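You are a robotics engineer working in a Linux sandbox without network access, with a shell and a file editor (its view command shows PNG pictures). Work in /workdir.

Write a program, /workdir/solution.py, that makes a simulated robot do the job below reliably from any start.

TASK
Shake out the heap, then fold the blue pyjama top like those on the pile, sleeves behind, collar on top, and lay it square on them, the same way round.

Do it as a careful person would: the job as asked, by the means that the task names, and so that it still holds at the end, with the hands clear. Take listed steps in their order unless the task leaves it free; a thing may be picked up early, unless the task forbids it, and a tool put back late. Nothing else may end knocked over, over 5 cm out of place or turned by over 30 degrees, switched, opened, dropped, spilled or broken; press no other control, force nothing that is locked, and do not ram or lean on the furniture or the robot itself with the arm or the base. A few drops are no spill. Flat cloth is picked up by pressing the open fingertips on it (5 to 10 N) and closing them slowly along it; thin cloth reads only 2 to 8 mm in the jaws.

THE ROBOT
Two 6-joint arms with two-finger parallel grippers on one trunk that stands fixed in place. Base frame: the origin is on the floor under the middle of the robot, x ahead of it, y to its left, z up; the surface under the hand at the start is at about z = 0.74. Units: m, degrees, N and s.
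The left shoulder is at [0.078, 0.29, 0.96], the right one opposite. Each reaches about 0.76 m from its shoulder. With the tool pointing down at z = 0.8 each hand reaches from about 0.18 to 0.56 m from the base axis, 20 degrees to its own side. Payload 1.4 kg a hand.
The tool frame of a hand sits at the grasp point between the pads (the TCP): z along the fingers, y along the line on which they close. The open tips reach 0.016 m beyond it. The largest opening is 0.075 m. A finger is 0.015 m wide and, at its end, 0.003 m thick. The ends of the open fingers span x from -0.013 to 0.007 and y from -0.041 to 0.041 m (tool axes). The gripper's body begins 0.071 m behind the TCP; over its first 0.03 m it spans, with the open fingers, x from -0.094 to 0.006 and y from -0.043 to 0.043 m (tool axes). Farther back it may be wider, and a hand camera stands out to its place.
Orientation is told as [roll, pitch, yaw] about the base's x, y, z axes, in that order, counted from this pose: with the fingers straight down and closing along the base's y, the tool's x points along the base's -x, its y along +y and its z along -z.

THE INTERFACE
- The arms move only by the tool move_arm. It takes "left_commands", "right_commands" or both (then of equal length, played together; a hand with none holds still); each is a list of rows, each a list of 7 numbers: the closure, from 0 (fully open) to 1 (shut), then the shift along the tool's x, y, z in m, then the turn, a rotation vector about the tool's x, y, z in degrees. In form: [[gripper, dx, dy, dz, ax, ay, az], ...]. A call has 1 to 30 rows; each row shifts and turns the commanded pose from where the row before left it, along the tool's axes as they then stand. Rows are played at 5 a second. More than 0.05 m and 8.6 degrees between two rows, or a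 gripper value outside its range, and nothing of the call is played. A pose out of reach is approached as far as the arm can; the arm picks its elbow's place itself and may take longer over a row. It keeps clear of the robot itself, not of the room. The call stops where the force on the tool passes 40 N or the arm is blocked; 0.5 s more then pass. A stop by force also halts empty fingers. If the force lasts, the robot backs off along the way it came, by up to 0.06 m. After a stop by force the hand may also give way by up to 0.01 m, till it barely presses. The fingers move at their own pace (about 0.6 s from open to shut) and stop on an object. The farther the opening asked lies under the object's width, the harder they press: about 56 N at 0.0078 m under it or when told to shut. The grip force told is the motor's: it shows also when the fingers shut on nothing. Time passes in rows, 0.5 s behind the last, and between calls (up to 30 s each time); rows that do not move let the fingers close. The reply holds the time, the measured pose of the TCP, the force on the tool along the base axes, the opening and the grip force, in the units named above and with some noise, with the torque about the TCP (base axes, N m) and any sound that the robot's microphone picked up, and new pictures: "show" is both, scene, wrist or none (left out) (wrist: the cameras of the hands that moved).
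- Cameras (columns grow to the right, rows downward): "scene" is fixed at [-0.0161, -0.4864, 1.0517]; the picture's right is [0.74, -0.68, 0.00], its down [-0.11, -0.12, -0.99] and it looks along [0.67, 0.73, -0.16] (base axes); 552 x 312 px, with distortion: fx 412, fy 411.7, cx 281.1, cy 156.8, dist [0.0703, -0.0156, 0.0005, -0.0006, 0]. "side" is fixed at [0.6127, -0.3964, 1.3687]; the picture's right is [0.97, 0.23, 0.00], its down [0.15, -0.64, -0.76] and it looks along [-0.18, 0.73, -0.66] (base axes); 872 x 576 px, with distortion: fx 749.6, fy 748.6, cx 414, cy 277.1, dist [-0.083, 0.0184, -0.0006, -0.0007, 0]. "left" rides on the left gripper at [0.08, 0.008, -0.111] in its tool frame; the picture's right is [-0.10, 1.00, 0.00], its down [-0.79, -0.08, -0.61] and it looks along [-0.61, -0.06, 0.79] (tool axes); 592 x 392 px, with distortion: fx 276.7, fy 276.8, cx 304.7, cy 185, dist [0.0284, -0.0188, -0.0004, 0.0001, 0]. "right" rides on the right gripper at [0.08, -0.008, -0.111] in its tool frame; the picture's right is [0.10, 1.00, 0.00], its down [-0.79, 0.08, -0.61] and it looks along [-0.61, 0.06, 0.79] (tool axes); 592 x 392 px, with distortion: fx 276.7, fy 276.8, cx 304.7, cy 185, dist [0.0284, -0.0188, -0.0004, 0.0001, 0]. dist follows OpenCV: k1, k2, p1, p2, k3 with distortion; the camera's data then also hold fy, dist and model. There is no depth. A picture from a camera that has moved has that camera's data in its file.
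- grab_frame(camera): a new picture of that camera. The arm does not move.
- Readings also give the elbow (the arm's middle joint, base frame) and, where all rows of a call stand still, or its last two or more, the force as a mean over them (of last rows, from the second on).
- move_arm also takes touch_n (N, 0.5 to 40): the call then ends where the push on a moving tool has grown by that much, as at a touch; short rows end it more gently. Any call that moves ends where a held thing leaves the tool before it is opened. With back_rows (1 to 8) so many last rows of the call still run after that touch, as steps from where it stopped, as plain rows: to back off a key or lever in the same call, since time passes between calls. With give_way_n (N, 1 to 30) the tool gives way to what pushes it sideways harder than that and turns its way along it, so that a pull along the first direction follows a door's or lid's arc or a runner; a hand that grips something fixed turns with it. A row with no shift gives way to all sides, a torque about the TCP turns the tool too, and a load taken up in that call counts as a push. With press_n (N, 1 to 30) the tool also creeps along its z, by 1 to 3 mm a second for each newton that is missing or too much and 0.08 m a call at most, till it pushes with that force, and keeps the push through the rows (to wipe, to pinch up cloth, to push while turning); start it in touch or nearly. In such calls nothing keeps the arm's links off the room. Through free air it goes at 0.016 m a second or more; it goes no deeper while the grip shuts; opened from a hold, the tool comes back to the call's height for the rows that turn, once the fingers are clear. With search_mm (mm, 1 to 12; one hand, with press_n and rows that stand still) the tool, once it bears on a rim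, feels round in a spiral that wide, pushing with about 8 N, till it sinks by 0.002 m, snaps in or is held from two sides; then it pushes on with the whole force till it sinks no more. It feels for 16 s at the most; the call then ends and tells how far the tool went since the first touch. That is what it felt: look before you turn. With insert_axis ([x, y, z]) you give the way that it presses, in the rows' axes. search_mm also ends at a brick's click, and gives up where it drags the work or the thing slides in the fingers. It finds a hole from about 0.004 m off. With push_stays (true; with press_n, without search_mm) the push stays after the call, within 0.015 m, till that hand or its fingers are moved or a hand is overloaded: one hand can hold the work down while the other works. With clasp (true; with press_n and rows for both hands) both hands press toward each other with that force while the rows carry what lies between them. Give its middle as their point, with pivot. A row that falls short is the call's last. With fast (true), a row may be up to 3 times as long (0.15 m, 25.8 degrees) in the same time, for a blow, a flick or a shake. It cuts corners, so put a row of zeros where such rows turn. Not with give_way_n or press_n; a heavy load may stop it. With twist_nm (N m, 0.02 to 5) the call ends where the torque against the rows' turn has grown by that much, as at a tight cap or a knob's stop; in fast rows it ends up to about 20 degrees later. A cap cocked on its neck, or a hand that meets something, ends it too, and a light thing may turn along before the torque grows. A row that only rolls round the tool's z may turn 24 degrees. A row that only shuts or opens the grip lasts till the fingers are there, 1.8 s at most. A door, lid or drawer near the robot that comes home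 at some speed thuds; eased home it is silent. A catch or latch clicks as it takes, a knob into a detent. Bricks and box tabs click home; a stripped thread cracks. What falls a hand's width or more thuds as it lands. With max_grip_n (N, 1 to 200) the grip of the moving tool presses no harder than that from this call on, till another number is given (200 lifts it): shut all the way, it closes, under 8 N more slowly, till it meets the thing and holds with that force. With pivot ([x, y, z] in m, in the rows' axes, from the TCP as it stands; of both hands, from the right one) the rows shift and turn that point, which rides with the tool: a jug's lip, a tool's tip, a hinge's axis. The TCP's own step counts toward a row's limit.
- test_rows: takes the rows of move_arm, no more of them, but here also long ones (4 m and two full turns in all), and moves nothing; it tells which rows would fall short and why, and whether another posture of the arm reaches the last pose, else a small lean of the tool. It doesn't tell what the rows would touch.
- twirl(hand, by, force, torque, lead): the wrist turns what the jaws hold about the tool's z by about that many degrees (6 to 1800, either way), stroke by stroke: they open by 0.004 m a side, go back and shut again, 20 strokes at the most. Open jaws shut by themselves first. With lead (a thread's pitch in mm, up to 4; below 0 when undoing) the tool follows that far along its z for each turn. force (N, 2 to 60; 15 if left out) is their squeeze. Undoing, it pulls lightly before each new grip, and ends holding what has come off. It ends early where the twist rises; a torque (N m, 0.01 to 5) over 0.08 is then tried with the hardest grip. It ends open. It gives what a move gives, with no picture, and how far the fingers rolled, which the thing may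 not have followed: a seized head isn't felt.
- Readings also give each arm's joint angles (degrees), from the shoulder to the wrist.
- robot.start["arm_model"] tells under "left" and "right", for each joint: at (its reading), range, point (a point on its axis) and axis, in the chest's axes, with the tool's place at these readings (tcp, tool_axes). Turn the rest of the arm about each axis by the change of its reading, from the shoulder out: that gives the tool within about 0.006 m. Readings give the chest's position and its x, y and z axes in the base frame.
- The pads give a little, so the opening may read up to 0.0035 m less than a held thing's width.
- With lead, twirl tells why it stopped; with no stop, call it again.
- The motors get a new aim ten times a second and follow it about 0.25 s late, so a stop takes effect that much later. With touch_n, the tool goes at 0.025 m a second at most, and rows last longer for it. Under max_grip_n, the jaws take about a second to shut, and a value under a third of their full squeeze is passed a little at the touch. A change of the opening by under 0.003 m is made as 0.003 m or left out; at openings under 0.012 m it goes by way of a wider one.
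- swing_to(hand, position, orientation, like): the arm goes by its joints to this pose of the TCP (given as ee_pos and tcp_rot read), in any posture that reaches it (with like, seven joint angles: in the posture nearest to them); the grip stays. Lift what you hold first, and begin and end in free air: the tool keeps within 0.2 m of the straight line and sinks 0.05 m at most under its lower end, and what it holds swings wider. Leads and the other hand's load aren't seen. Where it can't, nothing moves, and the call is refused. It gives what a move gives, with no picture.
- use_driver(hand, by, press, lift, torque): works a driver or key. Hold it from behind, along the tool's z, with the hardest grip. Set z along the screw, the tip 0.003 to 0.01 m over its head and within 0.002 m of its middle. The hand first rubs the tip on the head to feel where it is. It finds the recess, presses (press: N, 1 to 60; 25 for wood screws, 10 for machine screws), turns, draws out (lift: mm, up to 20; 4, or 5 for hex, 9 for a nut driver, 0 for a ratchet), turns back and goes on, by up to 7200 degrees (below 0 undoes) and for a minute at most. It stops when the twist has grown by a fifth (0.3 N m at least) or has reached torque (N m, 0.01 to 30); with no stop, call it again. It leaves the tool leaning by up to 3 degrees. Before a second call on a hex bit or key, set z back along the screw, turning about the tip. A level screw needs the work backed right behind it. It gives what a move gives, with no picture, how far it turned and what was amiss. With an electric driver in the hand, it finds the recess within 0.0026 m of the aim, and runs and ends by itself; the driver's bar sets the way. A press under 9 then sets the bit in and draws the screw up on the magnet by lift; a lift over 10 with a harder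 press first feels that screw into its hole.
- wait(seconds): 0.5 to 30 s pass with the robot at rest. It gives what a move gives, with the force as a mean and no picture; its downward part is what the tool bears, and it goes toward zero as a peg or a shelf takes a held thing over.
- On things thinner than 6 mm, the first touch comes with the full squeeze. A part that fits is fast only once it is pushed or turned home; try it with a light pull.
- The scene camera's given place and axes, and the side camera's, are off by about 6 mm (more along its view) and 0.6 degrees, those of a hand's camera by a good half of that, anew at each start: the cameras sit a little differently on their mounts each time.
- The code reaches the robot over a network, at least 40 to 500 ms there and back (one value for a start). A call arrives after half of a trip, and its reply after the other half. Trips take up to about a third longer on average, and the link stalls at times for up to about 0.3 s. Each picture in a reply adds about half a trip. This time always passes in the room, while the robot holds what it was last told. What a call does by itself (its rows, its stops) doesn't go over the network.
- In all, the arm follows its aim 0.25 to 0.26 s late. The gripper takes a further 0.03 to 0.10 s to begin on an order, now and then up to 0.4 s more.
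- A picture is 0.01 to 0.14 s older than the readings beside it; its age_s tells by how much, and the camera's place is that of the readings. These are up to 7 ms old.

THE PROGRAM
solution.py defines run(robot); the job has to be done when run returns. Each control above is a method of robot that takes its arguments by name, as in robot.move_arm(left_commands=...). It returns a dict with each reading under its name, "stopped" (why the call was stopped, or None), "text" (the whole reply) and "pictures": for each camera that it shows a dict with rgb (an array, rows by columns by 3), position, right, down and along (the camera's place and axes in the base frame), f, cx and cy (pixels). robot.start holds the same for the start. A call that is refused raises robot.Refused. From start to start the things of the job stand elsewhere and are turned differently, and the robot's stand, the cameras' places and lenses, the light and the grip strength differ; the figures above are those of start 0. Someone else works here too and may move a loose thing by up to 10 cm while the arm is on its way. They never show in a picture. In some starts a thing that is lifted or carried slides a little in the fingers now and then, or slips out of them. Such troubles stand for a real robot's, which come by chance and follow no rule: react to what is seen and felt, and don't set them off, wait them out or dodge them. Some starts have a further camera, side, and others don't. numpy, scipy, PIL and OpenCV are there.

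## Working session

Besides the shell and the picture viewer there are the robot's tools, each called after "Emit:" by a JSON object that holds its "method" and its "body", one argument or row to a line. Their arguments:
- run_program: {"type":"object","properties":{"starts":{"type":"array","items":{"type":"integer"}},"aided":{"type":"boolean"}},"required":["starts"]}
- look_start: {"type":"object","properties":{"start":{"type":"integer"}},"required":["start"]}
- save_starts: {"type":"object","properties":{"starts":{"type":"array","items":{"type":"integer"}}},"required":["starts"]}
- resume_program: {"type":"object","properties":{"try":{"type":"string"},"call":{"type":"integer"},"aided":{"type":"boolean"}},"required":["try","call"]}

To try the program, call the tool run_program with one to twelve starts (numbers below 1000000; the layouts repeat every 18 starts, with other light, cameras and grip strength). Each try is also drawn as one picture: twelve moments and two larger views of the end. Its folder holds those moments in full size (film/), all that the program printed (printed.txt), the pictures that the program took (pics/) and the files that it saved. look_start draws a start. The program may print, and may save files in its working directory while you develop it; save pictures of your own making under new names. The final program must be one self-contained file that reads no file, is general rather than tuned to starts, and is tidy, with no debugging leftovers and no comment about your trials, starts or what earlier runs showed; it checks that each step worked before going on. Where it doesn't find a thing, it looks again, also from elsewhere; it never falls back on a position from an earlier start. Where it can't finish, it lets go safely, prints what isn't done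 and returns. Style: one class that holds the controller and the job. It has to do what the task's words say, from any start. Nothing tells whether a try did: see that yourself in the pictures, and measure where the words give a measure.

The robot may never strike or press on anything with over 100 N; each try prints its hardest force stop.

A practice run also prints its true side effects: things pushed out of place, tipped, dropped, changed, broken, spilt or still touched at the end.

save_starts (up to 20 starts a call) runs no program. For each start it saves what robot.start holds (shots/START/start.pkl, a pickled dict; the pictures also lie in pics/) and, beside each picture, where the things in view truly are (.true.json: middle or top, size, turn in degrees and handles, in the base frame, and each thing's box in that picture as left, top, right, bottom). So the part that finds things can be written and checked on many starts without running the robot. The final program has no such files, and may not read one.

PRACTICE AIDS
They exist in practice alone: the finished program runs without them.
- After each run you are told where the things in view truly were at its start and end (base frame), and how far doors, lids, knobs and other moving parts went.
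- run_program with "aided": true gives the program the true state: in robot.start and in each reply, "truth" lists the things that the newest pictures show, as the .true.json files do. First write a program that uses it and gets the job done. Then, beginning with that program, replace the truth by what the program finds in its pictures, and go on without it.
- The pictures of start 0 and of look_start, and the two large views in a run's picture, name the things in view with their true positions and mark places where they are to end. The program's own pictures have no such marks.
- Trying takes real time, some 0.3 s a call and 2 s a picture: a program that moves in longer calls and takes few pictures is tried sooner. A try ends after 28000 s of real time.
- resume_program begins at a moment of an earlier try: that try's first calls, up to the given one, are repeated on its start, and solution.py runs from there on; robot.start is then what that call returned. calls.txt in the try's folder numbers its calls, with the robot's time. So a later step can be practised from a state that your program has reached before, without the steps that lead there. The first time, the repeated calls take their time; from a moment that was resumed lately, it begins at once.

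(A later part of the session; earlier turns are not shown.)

View /workdir/tmp/a.png

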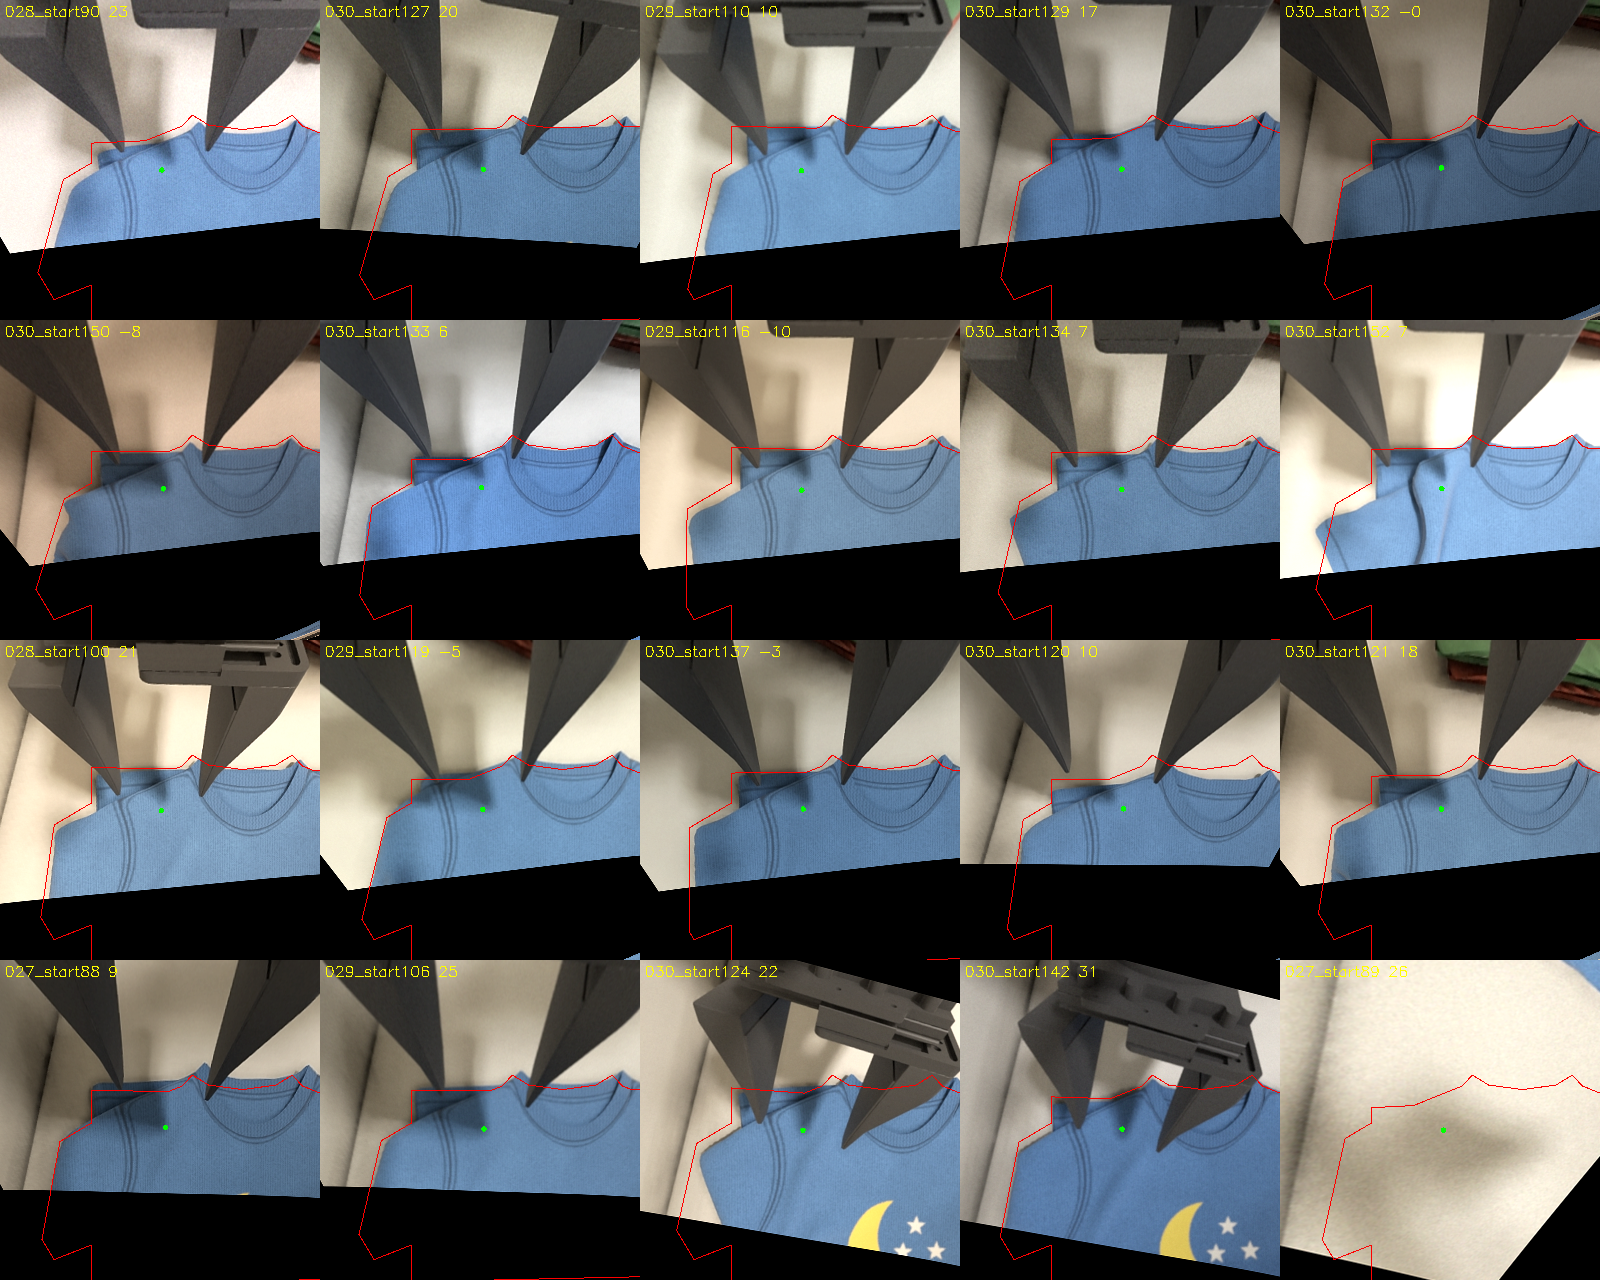

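```bash
cd /workdir && cat mk.sh && wc -l src/* && cat src/a_head.py
```

```text
#!/bin/bash
# mk.sh final | mk.sh dev [extra.py]
cd /workdir
if [ "$1" = final ]; then cat src/a_head.py src/b_ctrl.py src/c_job.py > solution.py
else shift; cat src/a_head.py src/b_ctrl.py src/c_job.py src/z_debug.py "$@" > solution.py; fi
python3 -m py_compile solution.py
  278 src/a_head.py
  266 src/b_ctrl.py
  334 src/c_job.py
   86 src/z_debug.py
  964 total
"""Fold the blue pyjama top and lay it on the pile of folded tops.

The top stays face up and is lifted twice, each time pinched at the two ends of a fold line.
First it is lifted by its crease, shaken out, and laid down with the hem half underneath. Then it is
lifted by its left fold and laid on the pile to and fro, so that both sleeves end underneath. That takes
both hands: a pile beyond the left arm's reach is slid nearer for it, and slid back afterwards.

A pose is [x, y, z, yaw, tilt, lean] of the fingertips. Tilt turns the tool about the line on which
the fingers close, so both tips stay level; lean turns it sideways.
"""
import cv2
import numpy as np
from scipy.optimize import least_squares
from scipy.spatial import cKDTree
from scipy.spatial.transform import Rotation

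HANDS = ('left', 'right')
SIDES = {'left': 1, 'right': -1}
TABLE = 0.74
TIP = 0.015                       # from the TCP to the fingertips
DOWN = np.diag([-1.0, 1.0, -1.0])  # tool axes with the fingers straight down
UP = np.array([0, 0, 1.0, 0, 0, 0])

# The arm: base of each shoulder, link lengths, and the stand that carries both.
SHOULDER = {'left': np.array([0.06, 0.3, 0.96]), 'right': np.array([0.06, -0.3, 0.96])}
UPPER_ARM, FOREARM, WRIST, ELBOW_BEND = 0.264, 0.2522, 0.074, np.radians(13.76)
JOINT_LIMITS = np.array([118, 175, 88, 88, 118])
STAND_MIDDLE, STAND_HALF = np.array([0.04, 0, 0.83]), np.array([0.12, 0.41, 0.03])

# How far the six joints may lie from their readings, and a camera from its mount (turn, shift).
ERROR_SPREAD = np.r_[np.radians([1.0, 1.2, 1.5, 2.5, 2.2, 2.5, 0.35, 0.35, 0.35]), [0.003] * 3]

# Balls that cover an arm: the link that each rides on, its place in that link's axes, and its radius.
# The links start at the shoulder, the elbow, the knuckle (where the last two joints cross) and the fingertips.
BALLS = np.array(
    [[0, 0, 0, 0.09, 0.04], [0, 0, 0, 0.15, 0.06], [0, 0, 0, 0.21, 0.06]]
    + [[1, 0.01, 0, 0, 0.07], [1, 0.05, 0, 0.06, 0.045], [1, 0.04, 0, 0.12, 0.035], [1, 0.02, 0, 0.18, 0.035],
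       [1, 0, 0, FOREARM, 0.04], [2, 0.07, 0, 0, 0.038], [2, 0.03, 0, -0.04, 0.03],
       [3, -0.044, 0, -0.18, 0.035], [3, -0.044, 0, -0.135, 0.035], [3, -0.005, 0, -0.05, 0.02],
       [3, 0.08, 0, -0.126, 0.008], [3, 0.04, 0, -0.138, 0]]
    + [[3, x, y, -0.098, 0.015] for x in (-0.084, -0.004) for y in (-0.033, 0.033)])
LINKS, RADII = BALLS[:, 0].astype(int), BALLS[:, 4]

# The cut of the tops: u runs from the hem to the collar, v from the middle to the left.
HALF_CUT = np.array([(0, 0.166), (0.263, 0.166), (0.247, 0.207), (0.340, 0.263), (0.399, 0.163),
                     (0.438, 0.066), (0.450, 0.055), (0.439, 0.037), (0.434, 0)])
CUT = np.vstack([HALF_CUT, HALF_CUT[-2::-1] * [1, -1]])
LENGTH = HALF_CUT[:, 0].max()
HALF_WIDTH = 0.089                # of a folded top
CREASE = 0.22                     # where it is folded across, so that the hem stays hidden
PILE_TOP = TABLE + 0.042
PILE_HALF = np.array([0.115, 0.095])
REACH = 0.70                      # from the left shoulder, with room to choose the hand's angles
PINCH_OPENING = 0.06
INSET = 0.02                      # how far a pinch stays from a crease that is there already
PLEAT = 0.02                      # how far a pinched fold reaches up between the fingers
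NEAT = 0.025                      # how far the folded top's edges may lie from the pile's

# Where each hand pinches (u, v) and how it is tilted: on the crease, and on the left fold.
ON_CREASE = {'left': (CREASE, 0.14, 14), 'right': (CREASE, -0.14, 0)}
ON_LEFT_FOLD = {'left': (CREASE, 0.097, 35), 'right': (0.392, 0.089, 0)}
SHAKE = np.array([0.032, 0, -0.065, 0, 0, 0])
HALVED_AT, HALVED_HEADING = np.array([0.405, 0.02]), -78  # where both hands reach the left fold upright

# The way of the left fold over the pile, as (ahead, left, up) from the middle of its top.
HANGING = (-0.012, 0.24, 0.3)
DRAGGING = [(0.001, 0.12, 0.16), (0.004, -0.08, 0.12)]
TURNING = (0.004, -0.1, 0.193)
COMING_BACK = (0.007, 0.024, 0.051)
SETTING_DOWN = [(0.007, 0.045, 0.032), (0.007, 0.071, 0.024)]
FAN = (-15, 0)                    # change of the hands' tilts that spreads the cloth between them
SLANT = -3                        # of the line between the hands against the pile
PATS = [(-0.055, -0.072), (0.05, -0.072), (0.05, 0.072), (-0.055, 0.072)]

# Changes of the hands' poses that keep the near edge from curling while the top hangs free.
UNCURL = {'left': np.array([0, 0, -0.004, -20, 0, 0]), 'right': np.array([0, 0, 0.004, 0, 6, 0])}
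FIRM = (0.45, 0.26, 0.09)         # how firmly yaw, tilt and lean are kept meanwhile


# ---------------------------------------------------------------- geometry

def unit(degrees):
    return np.array([np.cos(np.radians(degrees)), np.sin(np.radians(degrees))])


def heading_of(vector):
    return np.degrees(np.arctan2(vector[1], vector[0]))


def wrapped(degrees):
    return (degrees + 180) % 360 - 180


def dot(a, b):
    return (a * b).sum(-1)


def normalised(vectors):
    return vectors / (np.linalg.norm(vectors, axis=-1, keepdims=True) + 1e-12)


def axes_of(poses):
    """Tool axes (as columns) of one pose or of many."""
    euler = np.asarray(poses, float)[..., [3, 5, 4]] * [1, 1, -1]
    turns = Rotation.from_euler('ZXY', euler.reshape(-1, 3), degrees=True).as_matrix()
    return (turns @ DOWN).reshape(euler.shape[:-1] + (3, 3))


def pose_of(point, axes):
    yaw, lean, tilt = Rotation.from_matrix(axes @ DOWN).as_euler('ZXY', degrees=True)
    return np.r_[point, yaw, -tilt, lean]


def linkage(hand, tip, axes):
    """The arm behind each tool pose: the axes of its six joints, a point on each, and the joints' angles."""
    x, z, base = axes[..., 0], axes[..., 2], SHOULDER[hand]
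    knuckle = tip - (0.1663 + TIP) * z - 0.044 * x
    out = normalised((knuckle - base) * [1, 1, 0])
    up = np.broadcast_to(UP[:3], out.shape)
    side = np.cross(up, out)
    link = normalised(z - dot(z, side)[..., None] * side)
    wrist, shoulder = knuckle - WRIST * link, base + 0.02 * out
    ahead, above = dot(wrist - shoulder, out), (wrist - shoulder)[..., 2]
    span = np.hypot(ahead, above)
    bend = np.arccos(np.clip((span ** 2 - UPPER_ARM ** 2 - FOREARM ** 2) / (2 * UPPER_ARM * FOREARM), -1, 1))
    rise = np.arctan2(ahead, above) - np.arctan2(FOREARM * np.sin(bend), UPPER_ARM + FOREARM * np.cos(bend))
    pitch = np.arctan2(dot(link, out), link[..., 2]) - rise - bend - ELBOW_BEND
    swing = np.arcsin(np.clip(dot(z, side), -1, 1))
    across = np.cross(side, link)
    roll = np.arctan2(dot(np.cross(across, x), z), dot(across, x))
    elbow = shoulder + UPPER_ARM * (out * np.sin(rise)[..., None] + up * np.cos(rise)[..., None])
    return (np.stack([up, side, side, side, -across, z], -2),
            np.stack([base + 0 * out, shoulder, elbow, wrist, knuckle, knuckle], -2),
            np.stack([np.arctan2(out[..., 1], out[..., 0]), rise, bend + ELBOW_BEND, pitch, swing, roll], -1))


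def twists(hand, tip, axes):
    """How the fingertips turn and shift with each joint."""
    hinges, pivots, _ = linkage(hand, tip, axes)
    return np.concatenate([hinges, np.cross(hinges, tip[..., None, :] - pivots)], -1)


def displaced(tip, axes, twist):
    return tip + twist[..., 3:], Rotation.from_rotvec(twist[..., :3]).as_matrix() @ axes


def posture(hand, poses, errors):
    """For each pose: the room left to the joints' limits (degrees), and the middles of the arm's balls."""
    tip, axes = poses[..., :3], axes_of(poses)
    hinges, pivots, angles = linkage(hand, tip, axes)
    side, (shoulder, elbow, wrist, knuckle) = hinges[..., 1, :], np.moveaxis(pivots, -2, 0)[1:5]
    stretch = UPPER_ARM + FOREARM - np.linalg.norm(wrist - shoulder, axis=-1, keepdims=True)
    slack = np.concatenate([350 * stretch, JOINT_LIMITS - abs(wrapped(np.degrees(angles - errors)))[..., 1:]], -1)
    frames = [np.stack([np.cross(along, side), side, along], -1)
              for along in (normalised(elbow - shoulder), normalised(wrist - elbow), normalised(knuckle - wrist))]
    frames, origins = np.stack(frames + [axes], -3), np.stack([shoulder, elbow, knuckle, tip], -2)
    return slack, origins[..., LINKS, :] + np.einsum('...kij,kj->...ki', frames[..., LINKS, :, :], BALLS[:, 1:4])


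def box_distance(points, half):
    beyond = abs(points) - half
    return np.linalg.norm(np.maximum(beyond, 0), axis=-1) + np.minimum(beyond.max(-1), 0)


def ball_gaps(one, other):
    distances = np.linalg.norm(one[..., :, None, :] - other[..., None, :, :], axis=-1)
    return (distances - RADII[:, None] - RADII).min(-1)


# ---------------------------------------------------------------- the outline of a top

def outline(**values):
    """A top on a plane: the middle of its hem, its heading, and the lines at which it is folded under."""
    return {'x': 0.0, 'y': 0.0, 'z': TABLE + 0.003, 'heading': 0.0, 'scale': 1.0,
            'crease': -1.0, 'crease_slant': 0.0, 'hem': -1.0, 'hem_slant': 0.0,
            'left': 1.0, 'left_slant': 0.0, 'right': 1.0, 'right_slant': 0.0, **values}


def folded(**values):
    return outline(**{'z': PILE_TOP - 0.005, 'crease': 0.233, 'left': HALF_WIDTH, 'right': HALF_WIDTH, **values})


def halved(**values):
    """A top folded across, whose sleeves may lie drawn in a little."""
    return outline(**{'z': TABLE + 0.005, 'crease': CREASE, 'hem': 2 * CREASE - 0.01,
                      'left': 0.24, 'left_slant': -0.135, 'right': 0.24, 'right_slant': -0.135, **values})


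def point_on(top, u, v):
    ahead, left = unit(top['heading']), unit(top['heading'] + 90)
    return np.array([top['x'], top['y']]) + top['scale'] * (np.multiply.outer(u, ahead) + np.multiply.outer(v, left))


def middle_of(top):
    return point_on(top, (LENGTH + max(top['crease'], 0)) / 2, 0)


def from_middle(top, ahead, left):
    return (middle_of(top) + np.multiply.outer(ahead, unit(top['heading']))
            + np.multiply.outer(left, unit(top['heading'] + 90)))


def placed(top, middle, heading):
    turned = {**top, 'heading': heading}
    x, y = middle - middle_of(turned) + [top['x'], top['y']]
    return {**turned, 'x': x, 'y': y}


def apart(one, other):
    return np.linalg.norm(middle_of(one) - middle_of(other))


def cloth_coordinates(top, points):
    offset = (points[..., :2] - [top['x'], top['y']]) / top['scale']
    return offset @ unit(top['heading']), offset @ unit(top['heading'] + 90)


def fold_line(top, side, u):
    """How far from the middle the fold on that side lies."""
    return top[side] + top[side + '_slant'] * (u / LENGTH - 0.5)


def outside_by(top, points):
    """Distance of points from the outline, negative inside."""
    u, v = cloth_coordinates(top, points)
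    edges = np.roll(CUT, -1, axis=0) - CUT
    du, dv = u[..., None] - CUT[:, 0], v[..., None] - CUT[:, 1]
    along = np.clip((du * edges[:, 0] + dv * edges[:, 1]) / dot(edges, edges), 0, 1)
    distance = np.hypot(du - along * edges[:, 0], dv - along * edges[:, 1]).min(-1)
    crossings = ((dv < 0) != (dv < edges[:, 1])) & (du < edges[:, 0] * dv / (edges[:, 1] + 1e-12))
    distance = np.where(crossings.sum(-1) % 2, -distance, distance)
    hem_half = np.maximum(u - top['hem'] - top['hem_slant'] * v, abs(v) - CUT[0, 1])
    return np.max([np.minimum(distance, hem_half), top['crease'] + top['crease_slant'] * v - u,
                   v - fold_line(top, 'left', u), -v - fold_line(top, 'right', u)], 0)


def rim_of(top):
    """Points all round the outline."""
    steps = np.linspace(0, 1, 12, endpoint=False)[:, None, None]
    u, v = (CUT + steps * (np.roll(CUT, -1, axis=0) - CUT)).reshape(-1, 2).T
    u = np.maximum(u, top['crease'] + top['crease_slant'] * v)
    return point_on(top, u, np.clip(v, -fold_line(top, 'right', u), fold_line(top, 'left', u)))


# ---------------------------------------------------------------- pictures

def find_colour(rgb, colour):
    """The pixels of that colour, the pixels where something may hide it, and the points of its visible edge."""
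    red, green, blue = np.moveaxis(cv2.GaussianBlur(rgb.astype(np.float32), (0, 0), 0.8), 2, 0)
    total = red + green + blue + 12
    blueness, greenness = (blue - red) / total, (green - (red + blue) / 2) / total
    plain = (blueness > -0.14) & (blueness < 0.06) & (abs(greenness) < 0.05)
    light = np.percentile(total[plain], 85) if plain.any() else 0
    tint, least = (blueness, 0.08) if colour == 'blue' else (np.where(blueness > -0.12, greenness, 0), 0.06)
    kernel = np.ones((5, 5), np.uint8)
    core = cv2.erode((tint > least).astype(np.uint8), kernel)
    dark = cv2.morphologyEx((plain & (total < 0.5 * light)).astype(np.uint8), cv2.MORPH_OPEN, kernel)
    printed = ((blueness < -0.14) & (greenness > 0.03)).astype(np.uint8)
    hidden = cv2.dilate(dark | cv2.erode(printed, kernel[:3, :3]), kernel, iterations=2) > 0
    hidden[:3], hidden[-3:], hidden[:, :3], hidden[:, -3:] = True, True, True, True
    mask = np.zeros_like(core)
    if core.sum() < 100:
        return mask > 0, hidden, np.zeros((0, 2))
    ground = plain & (total > 0.6 * light)
    level = 0.45 * np.median(tint[core > 0]) + 0.55 * (np.median(tint[ground]) if ground.any() else 0)
    found = (tint > level).astype(np.uint8) & cv2.dilate(core, kernel, iterations=3)
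    contours = cv2.findContours(found, cv2.RETR_EXTERNAL, cv2.CHAIN_APPROX_NONE)[0]
    contours = [c for c in contours if len(c) > 40]
    cv2.drawContours(mask, contours, -1, 1, cv2.FILLED)
    edge = np.vstack([c[:, 0] for c in contours] + [np.zeros((0, 2), int)])
    return mask > 0, hidden, edge[~hidden[edge[:, 1], edge[:, 0]]].astype(float)


def lens_of(picture):
    matrix = [[picture['f'], 0, picture['cx']], [0, picture.get('fy', picture['f']), picture['cy']], [0, 0, 1]]
    return np.array(matrix, float), np.array(picture.get('dist', np.zeros(5)), float)
```

```bash
cd /workdir && cat src/b_ctrl.py
```

```text
class Folder:
    """Moves the arms, finds the things with the hand cameras, and does the job."""

    def __init__(self, robot):
        self.robot = robot
        self.reading = robot.start
        self.errors = {hand: 0 * ERROR_SPREAD for hand in HANDS}
        self.height_error = {hand: 0.0 for hand in HANDS}
        self.aim = {hand: self.measured(hand) for hand in HANDS}
        self.closure = {hand: float(np.clip(1 - self.opening(hand) / 0.075, 0, 1)) for hand in HANDS}
        self.holding = set()
        self.wall, self.left_wall, self.right_wall = 0.8, 0.39, -0.56
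        self.pile = None

    # ------------------------------------------------------------ moving

    def read_tool(self, hand):
        axes = Rotation.from_euler('xyz', self.reading[hand + '_tcp_rot'], degrees=True).as_matrix() @ DOWN
        return self.reading[hand + '_ee_pos'] + TIP * axes[:, 2], axes

    def measured(self, hand):
        tip, axes = self.read_tool(hand)
        pose = pose_of(*displaced(tip, axes, self.errors[hand][:6] @ twists(hand, tip, axes)))
        return pose - self.height_error[hand] * UP

    def opening(self, hand):
        return self.reading[hand + '_grip_width']

    def rows(self, hand, poses, closures):
        """The rows of move_arm that lead from the present aim through the poses."""
        poses = np.vstack([self.aim[hand], poses])
        tips, axes = poses[:, :3], axes_of(poses)
        tips, axes = displaced(tips, axes, -self.errors[hand][:6] @ twists(hand, tips, axes))
        shifts = np.einsum('nji,nj->ni', axes[:-1], np.diff(tips - TIP * axes[..., 2], axis=0))
        turns = Rotation.from_matrix(axes[:-1].transpose(0, 2, 1) @ axes[1:]).as_rotvec(degrees=True)
        return np.c_[np.clip(closures, 0, 1), shifts, turns].tolist()

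    def spaced(self, ways, step, turn):
        """Poses from the present aims through the ways' poses, in step for both hands."""
        keys = np.array([np.vstack([self.aim[hand], way]) for hand, way in ways.items()])
        tracks = []
        for start, end in zip(keys.transpose(1, 0, 2), keys.transpose(1, 0, 2)[1:]):
            size = max(np.linalg.norm((end - start)[:, :3], axis=1).max() / step,
                       abs(end - start)[:, 3:].sum(1).max() / turn)
            tracks.extend(np.linspace(start, end, max(int(np.ceil(size)), 1) + 1)[1:])
        return dict(zip(ways, np.array(tracks).transpose(1, 0, 2)))

    def move(self, ways, closure=None, step=0.044, rest=0, **options):
        """Go straight through the poses. Tells whether the hands got to the end."""
        tracks = self.spaced(ways, step, 8.5)
        count = len(next(iter(tracks.values())))
        closures = {}
        for hand, track in tracks.items():
            last = self.closure[hand] if closure is None or hand in self.holding else closure
            closures[hand] = np.r_[np.linspace(self.closure[hand], last, count + 1)[1:], [last] * rest]
            tracks[hand] = np.vstack([track] + [track[-1]] * rest)
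        for first in range(0, count + rest, 30):
            part = slice(first, first + 30)
            commands = {hand + '_commands': self.rows(hand, track[part], closures[hand][part])
                        for hand, track in tracks.items()}
            self.reading = self.robot.move_arm(**commands, **options)
            cut_short = self.reading.get('stopped') or any('reach' in key for key in self.reading)
            for hand, track in tracks.items():
                self.aim[hand], self.closure[hand] = track[part][-1].copy(), closures[hand][part][-1]
                if cut_short:
                    self.aim[hand] = self.measured(hand)
                    if hand not in self.holding:
                        self.closure[hand] = float(np.clip(1 - self.opening(hand) / 0.075, 0, 1))
                elif 'press_n' in options:
                    self.aim[hand][:3] = self.measured(hand)[:3] - [0, 0, 0.003]
            if cut_short:
                return False
        return True

    def stay(self, hands, rows, closure=None, **options):
        """Rows that keep the aim, while the fingers move or the tool presses."""
        return self.move({hand: [self.aim[hand]] * rows for hand in hands}, closure, **options)

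    def strain(self, tracks, caution):
        """For each pose, how far it goes beyond the arms' reach, into the room or toward the other arm."""
        balls, terms = {}, []
        for hand in HANDS:
            slack, balls[hand] = posture(hand, tracks.get(hand, self.aim[hand]), self.errors[hand][:6])
            if hand not in tracks:
                continue
            points = balls[hand]
            free = [box_distance(points - STAND_MIDDLE, STAND_HALF) - 0.015 * caution, points[..., 2] - TABLE,
                    self.wall - points[..., 0], self.left_wall - points[..., 1], points[..., 1] - self.right_wall]
            if self.pile is not None:
                u, v = cloth_coordinates(self.pile, points)
                local = np.stack([u - (LENGTH + self.pile['crease']) / 2, v, points[..., 2] - TABLE], -1)
                free.append(box_distance(local, np.r_[PILE_HALF, PILE_TOP - TABLE]))
            free = np.stack([(distance - RADII).min(-1) for distance in free], -1)
            terms += [4 * np.maximum(2 + 3 * caution - slack, 0), 2000 * np.maximum(0.016 - free, 0)]
        terms.append(1000 * np.maximum(0.03 + 0.01 * caution - ball_gaps(balls['left'], balls['right']), 0))
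        return np.concatenate(terms, -1)

    def eased(self, tracks, firmness, before=None, caution=1):
        """The tracks with their angles changed as little and as smoothly as the arms' limits allow."""
        hands = list(tracks)
        wanted = np.hstack([tracks[hand][:, 3:] for hand in hands])
        count, width = wanted.shape
        steps = np.eye(count) - np.eye(count, k=-1)
        smooth = np.kron(np.vstack([0.3 * steps, (steps @ steps)[1:]]), np.eye(width))
        start = np.tile(np.hstack([(before or self.aim)[hand][3:] for hand in hands]), count)
        weights = np.hstack([np.broadcast_to(firmness, (count, 3))] * len(hands)).ravel()
        stiffness = smooth.T @ smooth + np.diag(weights ** 2)
        pull = smooth.T @ smooth @ start + weights ** 2 * wanted.ravel()

        def turned(angles):
            parts = np.hsplit(angles.reshape(count, width), len(hands))
            return {hand: np.c_[tracks[hand][:, :3], part] for hand, part in zip(hands, parts)}

        def strain_at(angles):
            return self.strain(turned(angles), caution)

        def cost(angles):
            return (strain_at(angles) ** 2).sum() + angles @ stiffness @ angles - 2 * pull @ angles

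        angles, damping = wanted.ravel().copy(), 0.01
        for _ in range(60):
            strain, now = strain_at(angles), cost(angles)
            slopes = np.stack([strain_at(angles + np.tile(nudge, count)) - strain
                               for nudge in 0.05 * np.eye(width)], -1) / 0.05
            matrix = stiffness.copy()
            for row, slope in enumerate(slopes):
                block = slice(row * width, (row + 1) * width)
                matrix[block, block] += slope.T @ slope
            gradient = np.einsum('nkw,nk->nw', slopes, strain).ravel() + stiffness @ angles - pull
            for _ in range(8):
                trial = angles - np.clip(np.linalg.solve(matrix + damping * np.eye(len(angles)), gradient), -6, 6)
                gain = now - cost(trial)
                if gain > 0:
                    angles, damping = trial, damping / 4
                    break
                damping = 5 * damping + 0.01
            if gain < 0.05:
                break
        return turned(angles)

    def follow(self, ways, closure=None, step=0.03, rest=0, exact=False, firmness=(0.4, 0.12, 0.1)):
        """Go through the poses with angles that suit the arms, and with wider margins after each stop.

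        With exact, the last angles are kept.
        """
        for caution in (1, 2, 3):
            tracks = self.spaced(ways, step, 8.0)
            weights = np.tile(firmness, (len(next(iter(tracks.values()))), 1))
            if exact:
                weights[-1] = 100
            done = self.move(self.eased(tracks, weights, caution=caution), closure, rest=rest)
            if done or any(self.opening(hand) < 0.001 for hand in self.holding):
                return done
            missed = sum(np.linalg.norm(track[:, :3] - self.aim[hand][:3], axis=1) for hand, track in tracks.items())
            ways = {hand: track[min(missed.argmin() + 2, len(track) - 1):] for hand, track in tracks.items()}
        return False

    # ------------------------------------------------------------ seeing

    def view(self, hand, picture):
        """A picture with its camera's place and axes in the frame of the tool as it is read."""
        tip, axes = self.read_tool(hand)
        return {'hand': hand, 'rgb': picture['rgb'], 'lens': lens_of(picture), 'tip': tip, 'axes': axes,
                'twists': twists(hand, tip, axes), 'place': axes.T @ (picture['position'] - tip),
                'frame': axes.T @ np.array([picture['right'], picture['down'], picture['along']], float).T}

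    def snap(self):
        return [self.view(hand, self.robot.grab_frame(camera=hand)['pictures'][hand]) for hand in HANDS]

    @staticmethod
    def camera_of(view, errors):
        tip, axes = displaced(view['tip'], view['axes'], errors[:6] @ view['twists'])
        turn = Rotation.from_rotvec(errors[6:9]).as_matrix()
        return tip + axes @ (view['place'] + errors[9:]), axes @ turn @ view['frame']

    def on_plane(self, view, errors, directions, z):
        place, frame = self.camera_of(view, errors)
        sight = directions @ frame.T
        return place[:2] + sight[:, :2] * (z - place[2]) / np.minimum(sight[:, 2:], -0.05)

    def survey(self, views, colour, z, cell=0.005):
        """A map of the plane at height z: 1 where the colour is seen, -1 where it is not, 0 where hidden."""
        grid = np.stack(np.meshgrid(np.arange(-0.2, 1.1, cell), np.arange(-1.0, 0.8, cell), indexing='ij'), -1)
        votes = np.zeros(grid.shape[:2], np.float32)
        for view in views:
            mask, hidden, _ = find_colour(view['rgb'], colour)
            place, frame = self.camera_of(view, self.errors[view['hand']])
            local = (np.dstack([grid, np.full(votes.shape, z)]) - place) @ frame
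            near = np.hypot(local[..., 0], local[..., 1]) < 1.4 * local[..., 2]
            pixels = np.full(grid.shape, -1, np.float32)
            pixels[near] = cv2.projectPoints(local[near], np.zeros(3), np.zeros(3), *view['lens'])[0][:, 0]
            seen = np.where(mask, 1, np.where(hidden, 0, -0.7)).astype(np.float32)
            votes += cv2.remap(seen, pixels, None, cv2.INTER_NEAREST)
        return grid, np.sign(votes)

    def mismatch(self, views, colour, top, spots):
        """How much of what is seen near these spots is at odds with the outline."""
        grid, votes = self.survey(views, colour, top['z'])
        near = np.linalg.norm(grid[..., None, :] - spots, axis=-1).min(-1) < 0.2
        distance, votes = outside_by(top, grid[near]), votes[near]
        return np.sum((abs(distance) > 0.015) & (distance * votes > 0)) / max(np.sum((distance < 0) & (votes != 0)), 300)

    def search(self, views, colour, top, headings, cell=0.005):
        """The outline at the places and headings where it covers the colour best, the best first."""
        grid, votes = self.survey(views, colour, top['z'], cell)
        middle_u = (LENGTH + max(top['crease'], 0)) / 2
        half = int((LENGTH - middle_u + 0.09) / cell)
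        patch = (np.stack(np.mgrid[-half:half + 1, -half:half + 1], -1)) * cell
        found = []
        for heading in headings:
            x, y = -middle_u * unit(heading)
            inside = outside_by({**top, 'x': x, 'y': y, 'heading': heading}, patch) < 0
            scores = cv2.matchTemplate(votes, inside.astype(np.float32), cv2.TM_CCORR)
            row, column = np.unravel_index(scores.argmax(), scores.shape)
            x, y = grid[row + half, column + half] + [x, y]
            found.append((scores[row, column], {**top, 'x': x, 'y': y, 'heading': float(heading)}))
        return [shape for _, shape in sorted(found, key=lambda pair: -pair[0])]

    def locate(self, views, colour, top, spread, turn, calibrate=False):
        """The best fit of the outline anywhere on the table, turned by up to turn degrees."""
        guesses = []
        for guess in self.search(views, colour, top, top['heading'] + np.arange(-turn, turn + 1, 10)):
            if all(abs(wrapped(guess['heading'] - other['heading'])) > 25 for other in guesses):
                guesses.append(guess)
        fits = [self.fit(views, colour, guess, spread, calibrate) for guess in guesses[:6]]
        return max(fits, key=lambda shape: shape['seen'] + shape['agrees'])

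    def fit(self, views, colour, top, spread, calibrate=False):
        """Fit the outline to the colour's edges. Spread names the values to fit and how far each may be off.

        With calibrate, the errors of the arms' readings are fitted too. The result also holds the edges'
        points, how much of the outline was seen, and how much of the edges agrees with it.
        """
        rays = []
        for view in views:
            edge = find_colour(view['rgb'], colour)[2]
            if len(edge) >= 30:
                directions = np.c_[cv2.undistortPoints(edge[:, None], *view['lens'])[:, 0], np.ones(len(edge))]
                rays.append((view, directions[::1 + len(edge) // 300]))
        if not rays:
            return {**top, 'seen': 0.0, 'agrees': 0.0}
        spread = {'x': 0.05, 'y': 0.05, 'heading': 10.0, **spread}
        arms = np.tile(ERROR_SPREAD, 2 * calibrate)
        sigmas = np.r_[list(spread.values()), arms, [np.radians(0.4)] * 3 * len(rays)]

        def unpack(guess):
            values, errors, wobbles = np.split(guess * sigmas, [len(spread), len(spread) + len(arms)])
            shape = {**top, **{name: top[name] + value for name, value in zip(spread, values)}}
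            errors = dict(zip(HANDS, errors.reshape(2, -1))) if calibrate else self.errors
            edges = [self.on_plane(view, errors[view['hand']] + np.pad(wobble, (6, 3)), directions, shape['z'])
                     for (view, directions), wobble in zip(rays, wobbles.reshape(-1, 3))]
            return shape, errors, np.vstack(edges)

        def misfit(guess, tolerance):
            shape, _, edges = unpack(guess)
            distance = outside_by(shape, edges)
            return np.r_[150 * distance / np.sqrt(1 + (distance / tolerance) ** 2), guess]

        guess = np.zeros(len(sigmas))
        for tolerance in (0.04, 0.012, 0.004):
            guess = least_squares(misfit, guess, args=(tolerance,), max_nfev=15, ftol=1e-4).x
        shape, errors, edges = unpack(guess)
        return {**shape, 'errors': errors, 'edges': edges,
                'seen': np.mean(cKDTree(edges).query(rim_of(shape))[0] < 0.012),
                'agrees': np.mean(abs(outside_by(shape, edges)) < 0.008)}
```

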